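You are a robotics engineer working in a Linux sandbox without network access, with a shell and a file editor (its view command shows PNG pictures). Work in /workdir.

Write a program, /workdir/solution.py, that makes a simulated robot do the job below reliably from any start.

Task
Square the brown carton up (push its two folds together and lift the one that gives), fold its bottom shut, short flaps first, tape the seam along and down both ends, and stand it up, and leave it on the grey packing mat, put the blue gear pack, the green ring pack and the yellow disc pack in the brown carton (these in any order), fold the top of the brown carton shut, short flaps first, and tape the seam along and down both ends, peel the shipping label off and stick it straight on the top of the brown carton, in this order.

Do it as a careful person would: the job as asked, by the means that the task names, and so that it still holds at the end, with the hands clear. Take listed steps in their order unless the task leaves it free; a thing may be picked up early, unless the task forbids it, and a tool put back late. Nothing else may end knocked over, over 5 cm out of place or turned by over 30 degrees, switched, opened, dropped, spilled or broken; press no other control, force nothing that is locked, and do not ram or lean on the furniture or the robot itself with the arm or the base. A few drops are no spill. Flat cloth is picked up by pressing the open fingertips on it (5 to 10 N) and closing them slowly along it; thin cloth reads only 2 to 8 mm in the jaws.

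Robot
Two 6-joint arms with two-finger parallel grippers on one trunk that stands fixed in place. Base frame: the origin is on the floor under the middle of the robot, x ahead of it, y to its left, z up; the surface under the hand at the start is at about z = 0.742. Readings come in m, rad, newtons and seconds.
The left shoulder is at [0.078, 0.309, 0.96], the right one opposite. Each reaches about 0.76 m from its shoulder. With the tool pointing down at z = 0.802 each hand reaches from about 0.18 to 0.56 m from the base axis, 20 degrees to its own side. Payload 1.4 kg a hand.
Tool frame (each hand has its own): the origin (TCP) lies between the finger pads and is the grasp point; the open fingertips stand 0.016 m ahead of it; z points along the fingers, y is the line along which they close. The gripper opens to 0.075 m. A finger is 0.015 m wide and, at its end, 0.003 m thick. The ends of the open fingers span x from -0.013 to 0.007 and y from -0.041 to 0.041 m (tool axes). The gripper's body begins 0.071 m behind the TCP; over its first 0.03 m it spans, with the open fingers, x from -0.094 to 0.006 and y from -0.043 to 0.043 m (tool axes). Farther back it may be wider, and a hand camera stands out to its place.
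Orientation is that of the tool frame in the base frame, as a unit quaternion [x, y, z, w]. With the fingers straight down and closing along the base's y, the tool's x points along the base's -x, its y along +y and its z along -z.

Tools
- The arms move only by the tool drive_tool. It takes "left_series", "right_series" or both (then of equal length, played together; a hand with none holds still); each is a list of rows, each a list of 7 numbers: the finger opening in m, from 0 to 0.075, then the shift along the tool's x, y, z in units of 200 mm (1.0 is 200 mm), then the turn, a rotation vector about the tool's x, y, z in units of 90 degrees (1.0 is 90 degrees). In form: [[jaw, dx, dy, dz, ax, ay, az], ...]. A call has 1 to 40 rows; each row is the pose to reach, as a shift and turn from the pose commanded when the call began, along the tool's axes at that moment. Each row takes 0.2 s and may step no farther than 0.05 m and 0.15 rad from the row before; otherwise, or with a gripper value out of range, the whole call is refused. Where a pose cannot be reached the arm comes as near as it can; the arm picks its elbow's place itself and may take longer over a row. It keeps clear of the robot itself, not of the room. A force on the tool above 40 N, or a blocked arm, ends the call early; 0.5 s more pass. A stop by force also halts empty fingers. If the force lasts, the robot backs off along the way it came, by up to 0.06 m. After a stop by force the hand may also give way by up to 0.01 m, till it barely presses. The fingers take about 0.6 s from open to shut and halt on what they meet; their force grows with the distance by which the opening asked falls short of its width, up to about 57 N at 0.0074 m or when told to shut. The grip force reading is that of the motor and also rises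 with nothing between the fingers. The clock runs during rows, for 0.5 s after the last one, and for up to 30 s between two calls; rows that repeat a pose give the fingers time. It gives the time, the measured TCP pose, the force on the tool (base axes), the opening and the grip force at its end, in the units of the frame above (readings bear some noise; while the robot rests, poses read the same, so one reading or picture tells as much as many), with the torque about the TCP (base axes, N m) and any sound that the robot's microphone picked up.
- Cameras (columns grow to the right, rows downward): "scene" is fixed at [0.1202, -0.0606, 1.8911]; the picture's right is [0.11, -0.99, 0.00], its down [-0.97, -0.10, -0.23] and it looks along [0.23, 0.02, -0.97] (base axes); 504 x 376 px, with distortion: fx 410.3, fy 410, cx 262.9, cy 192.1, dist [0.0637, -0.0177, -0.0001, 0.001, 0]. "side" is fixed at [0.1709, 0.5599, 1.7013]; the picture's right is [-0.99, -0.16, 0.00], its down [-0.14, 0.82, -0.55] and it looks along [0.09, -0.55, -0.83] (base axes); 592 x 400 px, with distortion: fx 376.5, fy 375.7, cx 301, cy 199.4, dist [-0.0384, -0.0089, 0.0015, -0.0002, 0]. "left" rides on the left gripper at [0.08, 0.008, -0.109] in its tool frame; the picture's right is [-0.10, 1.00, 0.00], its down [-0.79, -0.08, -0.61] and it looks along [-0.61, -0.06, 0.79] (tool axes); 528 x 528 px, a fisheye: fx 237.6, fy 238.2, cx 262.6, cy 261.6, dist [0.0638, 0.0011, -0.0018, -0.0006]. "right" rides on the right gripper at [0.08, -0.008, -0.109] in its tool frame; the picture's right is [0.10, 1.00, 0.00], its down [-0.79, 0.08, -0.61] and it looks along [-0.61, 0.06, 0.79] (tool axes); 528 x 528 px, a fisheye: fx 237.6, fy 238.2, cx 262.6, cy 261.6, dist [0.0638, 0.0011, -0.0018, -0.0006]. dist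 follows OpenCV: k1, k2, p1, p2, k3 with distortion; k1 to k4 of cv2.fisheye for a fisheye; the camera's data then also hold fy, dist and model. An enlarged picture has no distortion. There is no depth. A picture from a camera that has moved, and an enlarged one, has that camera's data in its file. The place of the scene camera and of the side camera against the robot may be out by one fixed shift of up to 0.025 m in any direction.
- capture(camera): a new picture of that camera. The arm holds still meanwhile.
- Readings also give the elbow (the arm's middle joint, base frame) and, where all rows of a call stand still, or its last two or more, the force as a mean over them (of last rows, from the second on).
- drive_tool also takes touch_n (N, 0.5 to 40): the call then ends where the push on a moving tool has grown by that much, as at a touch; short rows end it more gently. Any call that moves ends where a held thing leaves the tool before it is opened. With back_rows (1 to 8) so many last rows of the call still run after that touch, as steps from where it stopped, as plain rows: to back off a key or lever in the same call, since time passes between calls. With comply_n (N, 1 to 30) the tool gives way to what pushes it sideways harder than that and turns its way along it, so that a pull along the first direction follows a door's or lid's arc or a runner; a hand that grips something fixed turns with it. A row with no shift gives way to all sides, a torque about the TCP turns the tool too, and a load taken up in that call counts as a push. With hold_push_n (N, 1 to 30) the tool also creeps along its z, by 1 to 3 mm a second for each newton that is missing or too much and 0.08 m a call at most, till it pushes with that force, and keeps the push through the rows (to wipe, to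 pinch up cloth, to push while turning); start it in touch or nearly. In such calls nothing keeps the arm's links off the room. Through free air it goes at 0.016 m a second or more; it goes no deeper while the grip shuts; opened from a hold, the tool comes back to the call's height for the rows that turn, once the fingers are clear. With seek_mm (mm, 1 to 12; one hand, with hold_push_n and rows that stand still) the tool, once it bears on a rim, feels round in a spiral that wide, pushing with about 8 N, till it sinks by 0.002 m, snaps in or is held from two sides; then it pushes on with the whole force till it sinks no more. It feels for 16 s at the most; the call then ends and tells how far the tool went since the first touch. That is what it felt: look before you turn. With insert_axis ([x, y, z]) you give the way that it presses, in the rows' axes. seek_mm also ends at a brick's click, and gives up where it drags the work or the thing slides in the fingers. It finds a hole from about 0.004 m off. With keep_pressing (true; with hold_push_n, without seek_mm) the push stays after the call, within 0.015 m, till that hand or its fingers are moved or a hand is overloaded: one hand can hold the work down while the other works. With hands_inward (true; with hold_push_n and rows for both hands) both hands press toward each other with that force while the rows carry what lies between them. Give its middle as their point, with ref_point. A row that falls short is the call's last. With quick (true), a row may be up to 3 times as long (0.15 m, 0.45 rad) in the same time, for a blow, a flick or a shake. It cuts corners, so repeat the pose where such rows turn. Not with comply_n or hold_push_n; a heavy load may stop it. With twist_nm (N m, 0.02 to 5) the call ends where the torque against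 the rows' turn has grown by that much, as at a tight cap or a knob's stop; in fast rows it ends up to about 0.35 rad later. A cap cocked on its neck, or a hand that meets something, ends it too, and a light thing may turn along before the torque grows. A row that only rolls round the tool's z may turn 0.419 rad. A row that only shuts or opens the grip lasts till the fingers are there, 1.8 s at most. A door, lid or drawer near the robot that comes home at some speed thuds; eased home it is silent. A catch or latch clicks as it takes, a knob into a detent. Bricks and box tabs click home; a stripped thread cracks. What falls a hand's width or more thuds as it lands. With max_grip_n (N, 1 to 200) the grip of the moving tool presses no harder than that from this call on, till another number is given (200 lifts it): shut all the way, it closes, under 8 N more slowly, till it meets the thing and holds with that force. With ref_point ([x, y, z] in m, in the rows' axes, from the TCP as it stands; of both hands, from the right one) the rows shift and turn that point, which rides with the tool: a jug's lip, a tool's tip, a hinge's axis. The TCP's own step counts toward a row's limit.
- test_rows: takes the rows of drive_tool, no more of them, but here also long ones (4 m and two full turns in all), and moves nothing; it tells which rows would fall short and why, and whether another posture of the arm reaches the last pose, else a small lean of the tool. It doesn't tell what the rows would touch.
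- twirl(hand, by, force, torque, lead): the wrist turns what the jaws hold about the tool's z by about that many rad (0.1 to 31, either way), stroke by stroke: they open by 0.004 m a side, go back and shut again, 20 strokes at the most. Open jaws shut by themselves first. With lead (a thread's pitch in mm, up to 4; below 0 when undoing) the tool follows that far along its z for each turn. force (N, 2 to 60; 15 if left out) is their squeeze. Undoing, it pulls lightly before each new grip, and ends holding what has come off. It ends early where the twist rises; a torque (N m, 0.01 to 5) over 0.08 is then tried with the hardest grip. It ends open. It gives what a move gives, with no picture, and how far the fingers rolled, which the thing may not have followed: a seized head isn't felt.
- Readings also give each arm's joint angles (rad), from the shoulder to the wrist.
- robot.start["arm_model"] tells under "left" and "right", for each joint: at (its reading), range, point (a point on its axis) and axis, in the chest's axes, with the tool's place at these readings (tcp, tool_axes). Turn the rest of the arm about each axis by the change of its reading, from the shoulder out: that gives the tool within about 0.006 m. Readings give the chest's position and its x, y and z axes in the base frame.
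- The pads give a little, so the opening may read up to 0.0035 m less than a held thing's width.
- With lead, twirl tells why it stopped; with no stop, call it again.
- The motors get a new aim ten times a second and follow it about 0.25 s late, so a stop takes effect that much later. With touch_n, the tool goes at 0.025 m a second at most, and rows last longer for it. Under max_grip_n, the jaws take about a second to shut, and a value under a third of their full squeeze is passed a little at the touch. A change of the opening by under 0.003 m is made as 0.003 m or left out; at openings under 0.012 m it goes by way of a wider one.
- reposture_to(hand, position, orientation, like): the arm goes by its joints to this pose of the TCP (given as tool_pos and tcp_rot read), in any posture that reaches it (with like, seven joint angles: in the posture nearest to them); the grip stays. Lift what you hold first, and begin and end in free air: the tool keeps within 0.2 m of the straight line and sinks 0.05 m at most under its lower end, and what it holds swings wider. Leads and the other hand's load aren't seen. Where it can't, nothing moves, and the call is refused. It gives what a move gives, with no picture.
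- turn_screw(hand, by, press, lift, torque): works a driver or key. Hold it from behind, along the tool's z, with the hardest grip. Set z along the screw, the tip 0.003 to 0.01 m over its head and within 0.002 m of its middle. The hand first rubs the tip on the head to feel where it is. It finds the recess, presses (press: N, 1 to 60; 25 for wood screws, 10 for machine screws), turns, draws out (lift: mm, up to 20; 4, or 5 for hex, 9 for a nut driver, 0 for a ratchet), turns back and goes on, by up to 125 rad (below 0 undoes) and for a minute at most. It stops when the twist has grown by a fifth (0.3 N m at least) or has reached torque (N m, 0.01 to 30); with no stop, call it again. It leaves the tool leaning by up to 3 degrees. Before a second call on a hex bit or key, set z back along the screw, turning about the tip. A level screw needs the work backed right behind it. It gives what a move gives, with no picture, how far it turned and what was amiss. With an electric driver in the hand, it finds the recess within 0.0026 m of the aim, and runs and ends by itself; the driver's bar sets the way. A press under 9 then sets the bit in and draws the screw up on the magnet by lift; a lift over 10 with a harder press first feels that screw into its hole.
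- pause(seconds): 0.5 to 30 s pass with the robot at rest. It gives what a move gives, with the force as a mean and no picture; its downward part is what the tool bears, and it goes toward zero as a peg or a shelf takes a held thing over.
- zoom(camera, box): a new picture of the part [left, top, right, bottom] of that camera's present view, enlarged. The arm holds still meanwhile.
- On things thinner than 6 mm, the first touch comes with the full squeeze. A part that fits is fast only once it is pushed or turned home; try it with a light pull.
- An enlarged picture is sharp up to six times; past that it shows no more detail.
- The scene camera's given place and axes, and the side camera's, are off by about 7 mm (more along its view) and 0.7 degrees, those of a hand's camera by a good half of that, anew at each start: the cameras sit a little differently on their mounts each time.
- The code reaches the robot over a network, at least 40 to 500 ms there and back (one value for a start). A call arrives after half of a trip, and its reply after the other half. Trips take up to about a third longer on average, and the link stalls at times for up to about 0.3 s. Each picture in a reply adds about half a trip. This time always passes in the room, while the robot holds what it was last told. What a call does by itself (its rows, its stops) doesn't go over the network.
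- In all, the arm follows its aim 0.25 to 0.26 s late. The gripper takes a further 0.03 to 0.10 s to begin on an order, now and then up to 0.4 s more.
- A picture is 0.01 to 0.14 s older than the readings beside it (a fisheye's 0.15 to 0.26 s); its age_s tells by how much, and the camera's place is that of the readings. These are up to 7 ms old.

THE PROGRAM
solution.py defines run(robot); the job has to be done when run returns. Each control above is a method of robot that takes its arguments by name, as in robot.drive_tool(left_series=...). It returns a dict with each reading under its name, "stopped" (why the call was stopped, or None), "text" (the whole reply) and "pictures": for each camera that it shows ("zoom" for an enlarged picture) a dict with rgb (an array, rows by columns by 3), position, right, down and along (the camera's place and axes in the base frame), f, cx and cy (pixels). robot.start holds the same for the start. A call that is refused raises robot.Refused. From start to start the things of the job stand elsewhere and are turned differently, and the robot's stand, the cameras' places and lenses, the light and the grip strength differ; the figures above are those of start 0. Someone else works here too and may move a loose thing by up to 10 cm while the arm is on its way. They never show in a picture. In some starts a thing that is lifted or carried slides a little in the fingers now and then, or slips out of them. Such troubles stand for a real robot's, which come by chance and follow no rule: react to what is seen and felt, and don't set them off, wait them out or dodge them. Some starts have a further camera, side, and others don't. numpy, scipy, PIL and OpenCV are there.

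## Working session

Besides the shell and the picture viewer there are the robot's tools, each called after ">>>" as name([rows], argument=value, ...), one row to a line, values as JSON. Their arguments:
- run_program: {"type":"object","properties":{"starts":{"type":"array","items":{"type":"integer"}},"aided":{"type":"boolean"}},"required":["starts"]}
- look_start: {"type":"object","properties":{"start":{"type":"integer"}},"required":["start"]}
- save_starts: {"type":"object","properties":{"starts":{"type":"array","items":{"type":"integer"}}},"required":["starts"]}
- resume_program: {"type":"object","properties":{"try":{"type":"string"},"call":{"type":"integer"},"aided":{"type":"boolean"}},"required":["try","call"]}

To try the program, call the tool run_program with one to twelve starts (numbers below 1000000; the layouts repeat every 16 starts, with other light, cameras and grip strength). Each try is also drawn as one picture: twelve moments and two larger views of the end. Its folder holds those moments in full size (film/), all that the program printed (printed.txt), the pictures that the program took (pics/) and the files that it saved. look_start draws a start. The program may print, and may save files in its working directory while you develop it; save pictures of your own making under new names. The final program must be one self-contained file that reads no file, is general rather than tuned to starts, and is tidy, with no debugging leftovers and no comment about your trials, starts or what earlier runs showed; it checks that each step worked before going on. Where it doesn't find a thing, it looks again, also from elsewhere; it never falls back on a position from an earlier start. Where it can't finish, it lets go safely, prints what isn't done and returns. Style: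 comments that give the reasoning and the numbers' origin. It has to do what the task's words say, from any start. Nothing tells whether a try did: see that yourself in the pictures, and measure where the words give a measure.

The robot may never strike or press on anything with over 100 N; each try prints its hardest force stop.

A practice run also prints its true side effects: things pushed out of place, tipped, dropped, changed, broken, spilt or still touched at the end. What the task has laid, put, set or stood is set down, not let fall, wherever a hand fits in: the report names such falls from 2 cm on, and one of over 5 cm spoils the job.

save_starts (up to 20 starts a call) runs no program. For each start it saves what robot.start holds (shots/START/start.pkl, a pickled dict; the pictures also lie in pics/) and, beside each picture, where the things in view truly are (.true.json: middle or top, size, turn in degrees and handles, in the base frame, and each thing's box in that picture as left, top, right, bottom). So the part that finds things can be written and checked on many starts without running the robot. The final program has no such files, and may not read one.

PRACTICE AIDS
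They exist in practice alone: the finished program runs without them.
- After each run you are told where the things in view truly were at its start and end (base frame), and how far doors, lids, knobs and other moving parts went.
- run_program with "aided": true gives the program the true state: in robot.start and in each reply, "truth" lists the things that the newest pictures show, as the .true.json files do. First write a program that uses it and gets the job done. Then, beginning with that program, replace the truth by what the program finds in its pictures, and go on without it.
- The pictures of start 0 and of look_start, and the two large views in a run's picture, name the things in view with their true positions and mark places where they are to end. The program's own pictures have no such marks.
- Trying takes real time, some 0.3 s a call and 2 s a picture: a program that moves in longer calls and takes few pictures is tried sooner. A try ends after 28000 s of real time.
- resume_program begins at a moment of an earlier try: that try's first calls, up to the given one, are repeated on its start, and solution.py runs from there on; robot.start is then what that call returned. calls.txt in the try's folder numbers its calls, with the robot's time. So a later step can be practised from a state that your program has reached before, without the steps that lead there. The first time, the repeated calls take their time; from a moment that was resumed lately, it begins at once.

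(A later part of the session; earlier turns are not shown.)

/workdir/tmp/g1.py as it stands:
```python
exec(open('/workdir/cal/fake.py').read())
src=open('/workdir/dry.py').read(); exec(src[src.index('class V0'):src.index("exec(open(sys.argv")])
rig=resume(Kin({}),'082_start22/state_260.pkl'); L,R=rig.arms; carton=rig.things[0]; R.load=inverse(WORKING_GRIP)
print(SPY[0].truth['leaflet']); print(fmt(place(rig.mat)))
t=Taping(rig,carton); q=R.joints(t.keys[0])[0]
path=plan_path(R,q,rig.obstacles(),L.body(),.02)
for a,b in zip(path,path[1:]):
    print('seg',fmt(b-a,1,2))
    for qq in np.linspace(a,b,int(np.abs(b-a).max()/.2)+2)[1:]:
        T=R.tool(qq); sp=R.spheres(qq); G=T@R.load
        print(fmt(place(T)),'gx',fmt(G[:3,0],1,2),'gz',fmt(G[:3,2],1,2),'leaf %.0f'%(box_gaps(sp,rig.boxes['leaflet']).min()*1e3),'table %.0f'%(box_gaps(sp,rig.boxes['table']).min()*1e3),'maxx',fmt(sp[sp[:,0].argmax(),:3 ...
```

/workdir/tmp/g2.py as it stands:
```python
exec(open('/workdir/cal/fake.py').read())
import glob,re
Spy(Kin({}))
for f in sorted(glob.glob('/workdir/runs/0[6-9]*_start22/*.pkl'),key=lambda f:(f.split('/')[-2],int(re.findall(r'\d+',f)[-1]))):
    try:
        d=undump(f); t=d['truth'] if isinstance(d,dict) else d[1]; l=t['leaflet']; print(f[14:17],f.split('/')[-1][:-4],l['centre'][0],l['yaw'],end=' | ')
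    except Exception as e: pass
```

```bash
cd /workdir; cat prog/p9_job.py prog/pz_dev.py
```

```text
# ---------------------------------------------------------------------------------------------------------
# The job
# ---------------------------------------------------------------------------------------------------------
def back_off(rig):
    """After a mishap: takes note of a load that has slipped out, and draws both hands clear."""
    for arm in rig.arms:
        if arm.held and arm.gap < 0.01:
            thing, arm.held, fell = arm.held, None, arm.pose @ arm.load
            thing.pose = flat_pose(*place(fell)[:2], heading(fell[:3, 0]), thing.rest_z)
            rig.things.append(thing)
        if not arm.in_step:
            rig.regain_step(arm)
        with contextlib.suppress(Mishap):
            rig.move({arm: arm.pose}, {arm: 0 * Z}, least=2)
            if not arm.held and arm.gap > 0.001:
                rig.set_jaw(arm, max(arm.gap, 0.025))
            if place(arm.aim)[2] < 1:
                away = hovering(arm.aim @ pose(-0.02 * Z * (not arm.held)), 0.02)
                way = [T for T in (away, hovering(away, 0.04)) if arm.joints(T)[1] > 0.05]
                rig.move({arm: way or arm.aim}, step=0.012)
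    for arm in rig.arms:
        if not arm.held:
            with contextlib.suppress(Mishap):
                rig.park(arm)


class Job:
    """Each step looks, and tells that its goal is reached or else acts once."""

    def __init__(self, robot):
        self.rig = Rig(robot)
        self.carton, self.gun, self.feeder = Carton(), new_gun(), new_feeder()
        self.packs = [new_pack(colour) for colour in ("green", "blue", "yellow")]
        self.views, self.gun_home, self.gun_stand = [], None, None
        self.doubt = None       # about the carton, since it was last seen
        self.count = 0          # of the steps that are done

    def steps(self):
        """What is to be done, how, and in how many rounds at most."""
        def closing(end):
            return [(f"fold the {flap} {end} flap", functools.partial(self.fold, flap), 6)
                    for flap in ("left", "right", "front", "back")] + [(f"tape the {end}", self.tape, 8)]

        return [("find the things", self.survey, 4), ("make room", self.make_room, 6),
                ("slide the flat carton into reach", self.slide, 9), ("square the carton up", self.square, 8), ("stand it on its top", self.stand, 5), *closing("bottom"),
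                ("lay the gun aside", functools.partial(self.leave_gun, False), 4), ("stand the carton up", self.turn_over, 5),
                *((f"put the {pack.name} in", functools.partial(self.stow, pack), 10) for pack in self.packs),
                *closing("top"), ("put the gun back", functools.partial(self.leave_gun, True), 8),
                ("stick the label on", self.label, 4), ("draw the hands clear", self.park, 2)]

    def look(self):
        if self.doubt is not None:
            see_carton(self.rig, self.carton, **self.doubt)
        self.doubt = None

    def goal(self, posture):
        """Where the carton is to be: on the mat, where both hands reach it and the leaflet and the gun leave room."""
        x, y, _ = place(self.rig.mat)
        y = np.clip(-0.12, y + 0.06, y + 0.09)
        if posture == "flat":
            return flat_pose(np.clip(0.49, x - 0.06, x + 0.05), y, -96, MAT_Z) @ pose(X * WIDTH / 2)
        return flat_pose(max(0.42, x - 0.14) if posture == "bottom up" else np.clip(0.42, x - 0.075, x + 0.075), y, -85, MAT_Z)

    def off(self, goal, shift, yaw):
        return (np.abs(place(goal) - place(self.carton.foot))[:2] > shift).any() or abs(
            wrap(self.carton.yaw - heading(goal[:3, 0]))) > yaw

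    def survey(self):
        rig, things = self.rig, [self.carton, self.gun, self.feeder, *self.packs]
        if not self.views:
            self.views = get_bearings(rig)
        missing = [thing for thing in things if thing.share < 0.45 and find_anywhere(thing, self.views, rig.mat) < 0.45]
        note('   found', *(t.name + ' %.2f' % t.share for t in things))  #dev
        if missing:
            for arm in rig.arms:
                around = carry(rig.mat, MAT_POINTS[::4] - 0.25 * MIRROR[arm.name] * Y)
                self.views.append(look_from(rig, arm, around, (0.3, 0.55), avoid=self.views))
            return False
        face_flat_right(self.carton, nearest_views(self.views, place(self.carton.pose), 6))
        report(rig, self.carton, [], (self.carton.pose, 0))  #dev
        rig.things, self.views, self.gun_home = things, [], self.gun.pose
        del rig.boxes["unseen"]
        return True

    def see_pack(self, pack):
        first_of(lambda arm: see(self.rig, pack, [arm], 0.015, 8), self.rig.arms[::1 if pack.pose[1, 3] > 0.13 else -1])

    def make_room(self):
        """Moves a pack that the standing carton would come too near to, for its own sake or for the hand's."""
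        rig, ends = self.rig, [self.goal(posture) for posture in ("bottom up", "upright")]
        space = blend(*ends, 0.5), vec(LENGTH / 2 + 0.005, WIDTH / 2 + 0.005 + norm(place(ends[0]) - place(ends[1])) / 2, 0.18)
        for pack in self.packs:
            gap = box_gaps(carry_spheres(pack.pose, pack.spheres), space).min()
            rig.boxes["carton's space"] = space
            hindered = gap < 0.025 or gap < 0.06 and upright_grips(rig, pack, alike(pack, np.arange(4) / 4)).max() < 0.5
            spots = free_spots(rig, pack) if hindered else None
            del rig.boxes["carton's space"]
            if hindered:
                self.see_pack(pack)
                return bring_pack(rig, pack, spots)
        return True

    def slide(self):
        self.look()
        if not self.off(self.goal("flat"), (0.015, 0.035), 7):
            return True
        self.doubt = dict(shift=0.02, yaw=8, shear=0.5)
        slide_flat(self.rig, self.carton, self.goal("flat"))

    def square(self):
        self.look()
        if 75 < self.carton.angle("shear") < 105:
            return True
        self.doubt = dict(shear=10)
        square_up(self.rig, self.carton)

    def stand(self):
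        self.look()
        if self.carton.standing:
            return True
        self.doubt = dict(shift=0.015)
        stand_up(self.rig, self.carton, self.goal("bottom up"))

    def empty(self):
        return all(inside(self.carton, pack) is None for pack in self.packs)

    def in_place(self):
        """Carries an empty carton back if the work has shifted it."""
        self.look()
        goal = self.goal("upright" if self.carton.form[5] > 45 else "bottom up")
        if self.empty() and not self.rig.right.held and self.off(goal, 0.03, 12):
            self.doubt = dict(shift=0.015)
            carry_by_ends(self.rig, self.carton, goal)
        return self.doubt is None

    def fold(self, flap):
        self.look()
        if self.carton.angle(flap) > (42 if flap in ("front", "back") else 85 if self.empty() else 72):
            return True
        if self.in_place():
            self.doubt = dict(shift=0.015, yaw=6, scan=[flap])
            fold_flap(self.rig, self.carton, flap, self.empty())

    def tape(self):
        rig, gun = self.rig, self.gun
        if not self.in_place():
            return False
        if not rig.right.held:
            rig.park(rig.left)
            see(rig, gun, [rig.right], 0.015, 8)
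            if not can_take_gun(rig, gun):
                return move_gun(rig, gun, self.gun_home, False)
            self.gun_stand = gun.pose if self.gun_stand is None else self.gun_stand
            pick_up(rig, rig.right, gun, gun.pose @ WORKING_GRIP, HANDLE_OPENING, HANDLE_WIDTH)
        self.doubt = dict(shift=0.015, yaw=6)
        taping = Taping(rig, self.carton)
        taping.begin()
        taping.finish()
        return True

    def leave_gun(self, at_home):
        rig, gun = self.rig, self.gun
        if rig.right.held:
            put_gun_down(rig, self.gun_stand)
        if at_home:
            see(rig, gun, [rig.right], 0.015, 8)
            miss = twist_between(gun.pose, self.gun_home)
            if norm(miss[:2]) > 0.02 or abs(miss[5]) > math.radians(12):
                return move_gun(rig, gun, self.gun_home, True)
        return True

    def turn_over(self):
        self.look()
        if self.carton.form[5] > 45:
            return True
        self.doubt = dict(shift=0.015, yaw=6)
        carry_by_ends(self.rig, self.carton, self.goal("upright"), over=True)

    def stow(self, pack):
        rig, carton, (first, second, _) = self.rig, self.carton, self.packs
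        if not self.in_place():
            return False
        at = inside(carton, pack)
        if at is not None:
            if pack is not first or abs(at[1]) > WIDTH / 2 - pack.halves[0, 1] - 0.007:
                return True
            push_aside(rig, carton, pack, np.sign(at[1]))
        else:
            if not rig.right.held:
                self.see_pack(pack)
                likes = alike(pack, np.arange(4) / 4)
                free = upright_grips(rig, pack, likes)
                if free.max() < 0.4:
                    return bring_pack(rig, pack, free_spots(rig, pack))
                rig.park(rig.left)
                take_pack(rig, rig.right, pack, likes[free.argmax()], pack_grip(pack))
            across = 0.008 if pack is first else -0.008 * np.sign(inside(carton, first)[1])
            top = FLOOR if pack in (first, second) else inside(carton, second)[2] + second.halves[0, 2]
            lower_pack(rig, carton, across, top)
        look_inside(rig, carton, [pack])

    def label(self):
        rig = self.rig
        self.look()
        see(rig, self.feeder, [rig.left])
        labelling = first_of(lambda arm: Labelling(rig, arm, self.feeder, self.carton), rig.arms)
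        labelling.peel()
        mark(self, 'peeled')  #dev
        labelling.stick()
        labelling.smooth()
        return True

    def park(self):
        for arm in self.rig.arms:
            self.rig.park(arm, OPEN)
        return True

    def achieve(self, what, step, rounds):
        for _ in range(rounds):
            try:
                if step():
                    return True
            except Mishap as mishap:
                print(f"Trouble with the step '{what}': {mishap}.")
                back_off(self.rig)
        return False

    def work(self):
        for what, step, rounds in self.steps()[self.count:]:
            if not self.achieve(what, step, rounds):
                print("Not done:", "; ".join(what for what, _, _ in self.steps()[self.count:]))
                return
            self.count += 1
            mark(self, what)  #dev
            if self.count == STOP[0]: return  #dev
        print("The job is done.")


def run(robot):
    Job(robot).work()


# ---- development only
import sys, pickle, glob, os, time as _time
np.set_printoptions(precision=4, suppress=True, linewidth=200)
LEVEL = 1; SPY = [None]; STOP = [99]
def note(*a, level=1):
    if level <= LEVEL: print(*a)
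class Spy:
    """wraps the robot: keeps truth, prints odd lines"""
    def __init__(s, robot, n=0):
        s.r = robot; s.fake = 0; s.truth = {}; s.start = robot.start; s.Refused = robot.Refused; s.n = n; s.last = robot.start; s.note(robot.start); s.t0 = _time.time(); SPY[0] = s
    def note(s, r):
        for t in r.get('truth') or []: s.truth[t['name']] = t
        if 'time' in r: s.last = r
    def __getattr__(s, k):
        f = getattr(s.r, k)
        def g(**kw):
            s.n += 1; r = f(**kw); s.note(r)
            extra = [l[:150] for l in r['text'].split('\n') if l and not l.startswith(('time', 'left_', 'right_', 'chest', 'left joints', 'right joints', 'stops so far', 'heard: rip'))]
            if extra and k == 'drive_tool': print('   >>', s.n, extra)
            return r
        return g
def pack_view(v): return dict(lens=v.lens, frame=v.frame, white=v.white, shown=np.packbits(v.shown), fit=v.fit)
def unpack_view(d):
    v = View(d['lens'], d['frame']); v.white = d['white']; v.shown = np.unpackbits(d['shown'])[:v.shown.size].reshape(v.shown.shape); v.fit = d['fit']; return v
def fmt(v, k=1e3, n=0): return '[' + ' '.join('%.*f' % (n, x * k) for x in np.ravel(v)) + ']'
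class _P(pickle.Pickler):
    def persistent_id(s, o):
        if isinstance(o, Spy): return ('spy',)
        if isinstance(o, type) and globals().get(o.__name__) is o and o.__name__ in ('Rig', 'Arm', 'Thing', 'Carton', 'Job', 'View'): return ('cls', o.__name__)
class _U(pickle.Unpickler):
    def persistent_load(s, p): return SPY[0] if p[0] == 'spy' else globals()[p[1]]
def dump(o, f):
    with open(f, 'wb') as h: _P(h).dump(o)
def undump(f):
    with open(f, 'rb') as h: return _U(h).load()
def mark(job, name):
    s = SPY[0]; note('== %s at call %d, t %.0f, real %.0f' % (name, s.n, s.last['time'], _time.time() - s.t0)); sys.stdout.flush()
    if not getattr(s, 'fake', 0): dump((job, s.truth), 'state_%d.pkl' % s.n)
def resume(robot, f):
    s = Spy(robot, int(f.split('_')[-1][:-4])); job, t = undump('/workdir/runs/' + f); s.truth = {**t, **s.truth}; upgrade(job); return job
def to_model(rig): return rig.mat @ pose(-vec(*SPY[0].truth['grey packing mat']['top']))
def angles():
    T = SPY[0].truth; return ' '.join(''.join(w[0] for w in k.split()[2:]) + '=%.0f' % t['now'] for k, t in sorted(T.items(), key=lambda kt: kt[0].split()[::-1]) if k.startswith('brown carton') and 'now' in t)
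def peek(rig, what, cam='scene'):
    if LEVEL < 2 or getattr(SPY[0], 'fake', 0): return
    rig.read(rig.robot.capture(camera=cam)); t = SPY[0].truth.get('brown carton')
    if t: print('   peek', what, t['centre'], t['yaw'], t['tilt'], angles())
def report(rig, thing, views, before):
    s = SPY[0]
    if getattr(s, 'fake', 0): return
    dump(dict(views=[pack_view(v) for v in views], thing=thing, before=before, truth=s.truth, mat=rig.mat), 'look_%d.pkl' % s.n)
    note('  saw', s.n, thing.name, '%.2f' % thing.share, fmt(place(thing.pose)), 'yaw %.1f' % heading(thing.pose[:3, 0]), fmt(thing.form, 1), 'moved', fmt(place(thing.pose) - place(before[0])), fmt(np.degrees(twist_between(before[0], thing.pose)[3:]), 1, 1))
    t = s.truth.get('brown carton')
    if t and thing.name == 'carton':
        F = thing.pose @ thing.layout(thing.form); p = carry(to_model(rig), vec(*t['centre'])); d = place(F[[0, 2]]) - p; k = norm(d).argmin()
        note('      err', fmt(d[k], n=1), '%.1f' % wrap(thing.yaw - heading(rig.mat[:3, 0]) - t['yaw'], 180), angles())
def true_pose(rig, name, k='centre'):
    t = SPY[0].truth[name]; return to_model(rig) @ pose(vec(*t[k]), turn(Z, t['yaw']))
def watch(rig, *arms, level=2):
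    """pictures that don't teach the model, and how each arm stands against its aim"""
    if LEVEL < level or SPY[0].fake: return
    for a in arms: rig.read(rig.robot.capture(camera=a.name))
    print('   watch', SPY[0].n, *(a.name[0] + fmt(a.where() - carry(a.aim, a.point)) + fmt(a.force, 1) for a in arms), angles())
FREE = []
def explain(rig, arm, what, way, free, values, checks, scene):
    FREE.append((free, arm.name[0] + '.' + what))
    if not (LEVEL >= 3 or LEVEL >= 1 and free < 0.3): return
    o = []
    for T, (k, special) in zip(way, checks.items()):
        s = {**scene, **special}; f = rig.freedom(arm, T[None], **s)[0]; q, room = arm.joints(T); sp = arm.spheres(q, s.get('gap')); but = s.get('but', ())
        if f > free + .1 or f > .9: continue
        d = {n: box_gaps(sp, b) for n, b in rig.boxes.items() if n not in but and n != 'table'}
        d.update({t.name.split()[0] + str(j): box_gaps(sp, b) for t in rig.things if t.name not in but for j, b in enumerate(t.boxes())})
        behind = (carry(T, TIP) - sp[:, :3]) @ T[:3, 2]; behind[HAND_SPHERES:] = 1
        d.update({'T%d' % j: np.where(behind < s.get('tip', .02), 1, box_gaps(sp, b)) for j, b in enumerate([*s.get('touched', ()), rig.boxes['table']])})
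        am = np.clip(.2 * behind, .005, .02); n = min(d, key=lambda n: (d[n] / am).min()); i = (d[n] / am).argmin()
        other = s.get('beside'); ap = sphere_gap(sp, rig.other(arm).body() if other is None else other)
        m = np.r_[q - arm.error[:6] - JOINT_LOW, JOINT_HIGH - q + arm.error[:6]]; j = 'reach' if m.min() > room + 1e-6 else 'j%d%s' % (m.argmin() % 6 + 1, '-+'[m.argmin() // 6])
        o.append('%d:%s' % (k, j if abs(room / .2 - f) < 1e-6 else 'arm%.0f#%d' % (ap * 1e3, np.argmin([sphere_gap(x[None], rig.other(arm).body() if other is None else other) for x in sp])) if abs((ap - .01) / .03 - f) < 1e-6 else '%s#%d=%.0f' % (n, i, d[n][i] * 1e3)))
    print('   plan %s %s %.2f' % (arm.name[0], what, free), '[' + ' '.join('%.0f' % (v * 1e3 if abs(v) < .3 else v) for v in values) + ']', *o)
def zoom(rig, arm, p, size):
    if SPY[0].fake: return
    v = take_view(rig, arm); px = v.project(p); d = norm(p - place(v.frame)); h = min(max(v.lens['f'] * size / d / 2, 30), 200); px = np.clip(px, h, 527 - h)
    rig.robot.zoom(camera=arm.name, box=[int(px[0] - h), int(px[1] - h), int(px[0] + h), int(px[1] + h)]); return v
TRACE = [0]
def brief(rig):
    t = SPY[0].truth.get('brown carton'); return '%s %.0f t%.0f ' % (fmt(t['centre']), t['yaw'], t['tilt']) + ' '.join(a for a in angles().split() if a[1] in TRACE[1:] or a[1] == 'w' and a[0] == 'r')
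def traced(rig, arms, k):
    if not TRACE[0] or SPY[0].fake: return
    if k % TRACE[0] == 0: rig.read(rig.robot.capture(camera='scene'))
    print('    t', SPY[0].n, k, *(a.name[0] + fmt(-a.lag()) + 'F' + fmt(a.push, 1) for a in arms), brief(rig) if k % TRACE[0] == 0 else '')

def upgrade(rig):
    """states saved by earlier versions"""
    if not isinstance(rig, Rig): return
    for a in rig.arms:
        if not hasattr(a, 'held'): a.held, a.load = None, np.eye(4)
    for t in rig.things:
        n = new_gun() if t.name == 'gun' else new_pack(t.name.split()[0]) if 'pack' in t.name else new_feeder() if t.name == 'feeder' else Carton()
        for k in ('mass', 'spheres'): setattr(t, k, getattr(n, k))
def taped(rig, t, name, T):
    if not TRACE[0] or SPY[0].fake: return
    a = t.arm; TRACE.append(0); k = TRACE.count(0)
    if k % TRACE[0] == 0: rig.read(rig.robot.capture(camera='scene'))
    print('   ', SPY[0].n, name, fmt(carry(inverse(t.top), carry(T, a.point))[::2]), fmt((a.where() - carry(T, a.point)) @ axes(t.top)), fmt(t.lead @ axes(t.top)), 'rip' * any('rip' in l for l in rig.heard), brief(rig) if k % TRACE[0] == 0 else '')
def swung(rig, n=5):
    if not TRACE[0] or SPY[0].fake: return
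    for k in range(n):
        r = rig.read(rig.robot.capture(camera='scene')); t = SPY[0].truth['brown carton']; print('   swing %.1f' % r['time'], fmt(t['centre']), t['yaw'], t['tilt'], *(a.name[0] + fmt(-a.lag()) for a in rig.arms))
def pick(robot, table):
    """resumes from the state whose time is nearest: {time: (file, function)}"""
    f, g = table[min(table, key=lambda t: abs(t - robot.start['time']))]; job = resume(robot, f); g(job, job.rig); print('cpu %.0f real %.0f' % (_time.process_time(), _time.time() - SPY[0].t0))
def shot(rig, cam='scene'):
    if not SPY[0].fake: rig.read(rig.robot.capture(camera=cam))
    return brief(rig)
def lags(rig): return ' '.join(a.name[0] + fmt(-a.lag()) + 'F' + fmt(a.force, 1) for a in rig.arms)
def spy_moves(rig, cam='scene', only_push=False):
    """prints every move"""
    old = Rig.move
    def move(self, ways, pushes=None, *a, **k):
        old(self, ways, pushes, *a, **k)
        if not only_push or any(norm(a.push) > 0 for a in self.arms): print('    m', SPY[0].n, *(a.name[0] + fmt(a.where()) + fmt(-a.lag()) + 'F' + fmt(a.push, 1) for a in ways), shot(self, cam) if cam else '')
    Rig.move = move
```

```bash
cd /workdir; cat prog/p7_tape.py; cat exp/g1.py exp/g2.py
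```

```text
# ---------------------------------------------------------------------------------------------------------
# The tape gun. It is drawn from right to left, with the right hand pointing forward and its camera on the side
# of the roll. The wrist can't take the gun that way as it lies at first, so it is turned on the table before.
# ---------------------------------------------------------------------------------------------------------
HANDLE_WIDTH, HANDLE_OPENING, ROLLER_RADIUS = 0.022, 0.06, 0.012
WORKING_GRIP = holding(vec(-0.045, HANDLE[1], -0.018), attitude(0, 10, 180))        # in the gun's frame


def carrying_grip(tilt):
    return holding(vec(-0.06, HANDLE[1], -0.018), attitude(0, tilt))


def can_take_gun(rig, gun):
    grip = gun.pose @ WORKING_GRIP
    return rig.freedom(rig.right, np.array([grip, hovering(grip)]), HANDLE_OPENING, but=["gun"], beside=FAR_AWAY).min() > 0.4


def move_gun(rig, gun, home, to_home):
    """Carries the gun home, or to a place near its home at which the working grip can be taken."""
    arm = rig.right

    def make(x, y, yaw, tilt):
        goals = flat_pose(home[0, 3] + x, home[1, 3] + y, heading(home[:3, 0]) + yaw, gun.rest_z)
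        grips = carrying_grip(tilt)
        way = np.stack([gun.pose @ grips, goals @ grips, goals @ (grips if to_home else WORKING_GRIP)], 1)
        # The gun itself has to lie clear of the rest, with its roll on the table and off the mat.
        rolls = carry(inverse(rig.mat), carry(goals, ROLL))
        gap = np.min([box_gaps(carry_spheres(goals, gun.spheres), box).min(1) for box in rig.obstacles(["gun", "table"])], 0)
        good = to_home | (gap > 0.03) & (rolls[:, 0] > -0.15) & (rolls[:, 1] < -MAT_HALF[1] - 0.06)
        return only(good, np.concatenate([way, hovering(way)], 1)), goals

    ranges = [(-0.15, -0.02, 0.02), (-0.04, 0, 0.06), (15, 40, 80)]
    ranges = [(-0.012, 0, 0.012), (-0.012, 0, 0.012), (-8, 0, 8)] if to_home else ranges
    way, goal = rig.plan(arm, "move the gun", make, ranges + [(0, 20, 45)], dict.fromkeys(range(6), {}),
                         gap=HANDLE_OPENING, but=["gun"], beside=FAR_AWAY)
    pick_up(rig, arm, gun, way[0], HANDLE_OPENING, HANDLE_WIDTH)
    rig.move({arm: hovering(goal, 0.035) @ inverse(arm.load)}, step=0.015)
    set_down(rig, arm, goal, HANDLE_OPENING)


def put_gun_down(rig, goal):
    arm = rig.right
    rig.travel(arm, hovering(goal) @ inverse(arm.load))
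    see_held(rig, arm)
    set_down(rig, arm, goal, HANDLE_OPENING)


class Taping:
    """The plan to lay one strip: up the right wall, along the seam and down the left wall. Places are those of the
    roller's axis, along the carton and up from its top. The gun's pitch is 0 with its handle level and ahead of
    the roller; the normals are the angles of the taped surface, from 0 at the right wall to 180 at the left one."""
    TAIL = 0.058

    def __init__(self, rig, carton):
        self.rig, self.carton, self.arm = rig, carton, rig.right
        self.top = carton.pose @ pose(Z * (LONG_CREASE + THICK / 2))
        self.lead = np.zeros(3)     # by how much the aim leads the roller
        wall, on = LENGTH / 2 + THICK + ROLLER_RADIUS, ROLLER_RADIUS
        # Stretches of rows: along, up, the shares of the three pitches (first wall, top, last wall), normal, push.
        # The tape takes from 4 N on. The soft arm would shoot off a corner with that, so these are passed lightly.
        self.stretches = {
            "near": [(wall + 0.02, -self.TAIL, 1, 0, 0, 0, 0)],
            "wall": [(wall, up, 1, 0, 0, 0, 5.5) for up in (-self.TAIL, -0.04, -0.022, -0.009)],
            "corner": [(wall, -0.007, 1, 0, 0, 0, 0.5), (wall - 0.003, on, 0.9, 0.1, 0, 45, 0),
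                       (0.102, on + 0.002, 0.8, 0.2, 0, 90, 0)],
            "first": [(a, on, 1 - u, u, 0, 90, 7.5) for a, u in ((0.1, 0.2), (0.085, 0.4), (0.065, 0.65), (0.045, 0.85))],
            "seam": [(a, on, 0, 1, 0, 90, 7) for a in np.linspace(0.02, -0.08, 5)] + [(-0.1, on, 0, 1, 0, 90, 5.5)],
            "off": [(-0.106, on, 0, 1, 0, 90, 0.5), (-wall - 0.016, on, 0, 0.8, 0.2, 90, 0),
                    (-wall - 0.016, 0, 0, 0.3, 0.7, 135, 0), (-wall - 0.012, -0.011, 0, 0, 1, 180, 0)],
            "far": [(-wall, up, 0, 0, 1, 180, 5) for up in np.linspace(-0.011, -self.TAIL, 4)],
            "lift": [(-wall, -self.TAIL, 0, 0, 1, 180, 0), (-wall - 0.006, -self.TAIL - 0.006, 0, 0, 1, 180, 0)],
            # The roll keeps the blade from reaching the tape here. Drawn out by 0.095 m, the tape parts at the tail.
            "part": [(-wall - out, up - self.TAIL, 0, u, 1 - u, 180, 0) for out, up, u in (
                (0.04, 0, 0.2), (0.07, 0.015, 0.6), (0.09, 0.035, 1), (0.1, 0.06, 1), (0.1, 0.09, 1))]}
        rows = np.array([self.stretches[name][-1] for name in ("near", "corner", "first", "seam", "off", "far", "part")])

        def make(*pitches):
            return self.tools(rows, np.transpose(pitches)), np.transpose(pitches)

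        self.keys, self.pitches = rig.plan(self.arm, "draw the tape", make, [(88, 100, 108), (50, 62, 75), (-8, -3, 18)],
                                           dict.fromkeys(range(7), {}), but=["carton"], beside=FAR_AWAY,
                                           touched=carton.posed(front=90, back=90).boxes())

    def tools(self, rows, pitches):
        rows = np.array(rows, float)
        R = turn(Y, pitches @ rows[:, 2:5].T) @ turn(X, 90)
        return self.top @ holding(np.c_[rows[:, 0], 0 * rows[:, 0], rows[:, 1]], R, ROLLER) @ inverse(self.arm.load)

    def spheres(self, *keys):
        return self.arm.spheres(self.arm.joints(self.keys[list(keys)])[0])

    def roll(self, name, tolerance=0.012, until=None):
        """Draws the roller through a stretch, and to within the tolerance of its end. The arm is so soft that its
        push on the surface can be set outright, while along that the lag has to be worked off."""
        rig, arm, rows = self.rig, self.arm, self.stretches[name]
        rig.heard, arm.point = [], carry(arm.load, ROLLER)
        for T, row in zip(self.tools(rows, self.pitches), rows):
            normal = axes(self.top) @ turn(Y, -row[5]) @ X
            along = np.eye(3) - np.outer(normal, normal) * (row[6] > 0)
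            for _ in range(4 if row is rows[-1] else 1):
                rig.move({arm: shifted(T, along @ self.lead)}, {arm: -row[6] * normal}, step=0.008, least=2, rest=1)
                miss = along @ (carry(T, arm.point) - arm.where())
                self.lead = np.clip(along @ self.lead + 0.6 * miss, -0.03, 0.03)
                taped(rig, self, name, T)  #dev
                if norm(miss) < tolerance:
                    break
            if until and rig.hears(until):
                return
            if norm(miss) > 0.045:
                raise Mishap("the gun is caught")

    def plan_hold(self):
        """The open left fingers press a long flap each, near the left end."""
        arm, raised = self.rig.left, FLAP * cosd(min(self.carton.angle("front"), self.carton.angle("back")))

        def make(along, azimuth, tilt):
            R = attitude(azimuth, tilt)
            way = self.top @ holding(np.outer(along, X), R, leading(R, -Z) * (1, 0, 1))
            return np.stack([hovering(way, raised + 0.02), way], 1), leading(R, -Z) * (1, 0, 1)

        return self.rig.plan(arm, "hold the flaps", make, [(-0.09, -0.06, -0.04), (-20, 0, 35), (20, 35, 56)],
                             {0: {"gap": OPEN}, 1: {"gap": 0.022, "beside": np.vstack(self.spheres(0, 1, 2))}},
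                             but=["carton"], beside=self.spheres(0)[0], touched=self.carton.posed(front=90, back=90).boxes())

    def plan_far_hold(self):
        """The left hand reaches over the right one and presses on the top, so that the carton stands the roller."""
        def make(along, across, azimuth, tilt, roll):
            R = attitude(azimuth, tilt, roll)
            way = self.top @ holding(np.c_[along, across, 0 * along], R, leading(R, -Z))
            return np.stack([hovering(way, 0.03), way], 1), leading(R, -Z)

        # The robot keeps the links apart by their commands, and that of the pressing left arm lies 0.02 m lower.
        beside = self.spheres(4, 5)
        beside[:, HAND_SPHERES:ARM_SPHERES] += (0, 0, 0.02, 0)
        return self.rig.plan(self.rig.left, "hold the carton", make,
                             [(-0.08, 0, 0.05), (-0.06, 0.06), (-70, 70), (20, 45, 62), (-120, 120)], {0: {}, 1: {}},
                             gap=0, but=["carton"], beside=np.vstack(beside), touched=self.carton.boxes()[:4])

    def begin(self):
        rig, carton, (left, right) = self.rig, self.carton, self.rig.arms
        hold, left.point = self.plan_hold()
        rig.travel(right, self.keys[0])
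        rig.travel(left, hold[0], OPEN)
        rig.move({left: hovering(hold[1], 0.01)}, {left: left.bearable(-10 * Z)}, step=0.008)
        left.jaw = 0.022
        rig.move({left: hold[1]}, {left: left.bearable(-15 * Z)}, least=4, rest=2)
        carton.form = carton.posed(front=90, back=90).form
        watch(rig, left)  #dev
        see_held(rig, right)
        self.roll("near", 0.004)
        self.roll("wall")
        self.roll("corner", 0.004)
        self.roll("first")
        rig.move({left: [hold[1], hovering(hold[1], 0.015), hovering(hold[1], 0.02) @ pose(-0.03 * Z)]},
                 {left: np.zeros((3, 3))}, least=2)
        rig.park(left)

    def finish(self):
        rig, left = self.rig, self.rig.left
        self.roll("seam", 0.007)
        self.roll("off", 0.005)
        hold, left.point = self.plan_far_hold()
        rig.travel(left, hold[0], 0)
        rig.move({left: hold[1]}, step=0.01)
        rig.move({left: hold[1]}, {left: left.bearable(-11 * Z)}, least=3, rest=1)
        self.roll("far", 0.008)
        self.roll("lift")
        rig.move({left: hold[::-1]}, {left: np.zeros((2, 3))}, least=2)
        rig.park(left)
        self.roll("part", until="snap")

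def run(robot):
    global LEVEL; LEVEL=1; TRACE[:]=[0]
    Job(Spy(robot)).work()

def a(job,rig):
    global LEVEL; LEVEL=3; TRACE[:]=[1]
    old=Rig.move
    def move(self,ways,pushes=None,*x,**k):
        old(self,ways,pushes,*x,**k)
        if len(ways)==2:
            print('  m',SPY[0].n,*(a.name[0]+fmt(a.where())+fmt(-a.lag())+'F'+fmt(a.force,1) for a in ways),shot(self))
            for h in rig.arms: rig.robot.zoom(camera=h.name,box=[190,190,330,330])
    Rig.move=move; job.slide()
def b(job,rig):
    global LEVEL; LEVEL=3; TRACE[:]=1,'b'
    try: job.fold('back')
    except Mishap as e: print(e)
def c(job,rig):
    global LEVEL; LEVEL=3; TRACE[:]=[1]; job.look(); mark(job,'seen'); spy_moves(rig)
    carry_by_ends(rig,job.carton,job.goal('upright'),True)
def run(robot): pick(robot,{100:('094_start18/state_51.pkl',a),404:('094_start19/state_197.pkl',b),775:('094_start21/state_401.pkl',c)})
```

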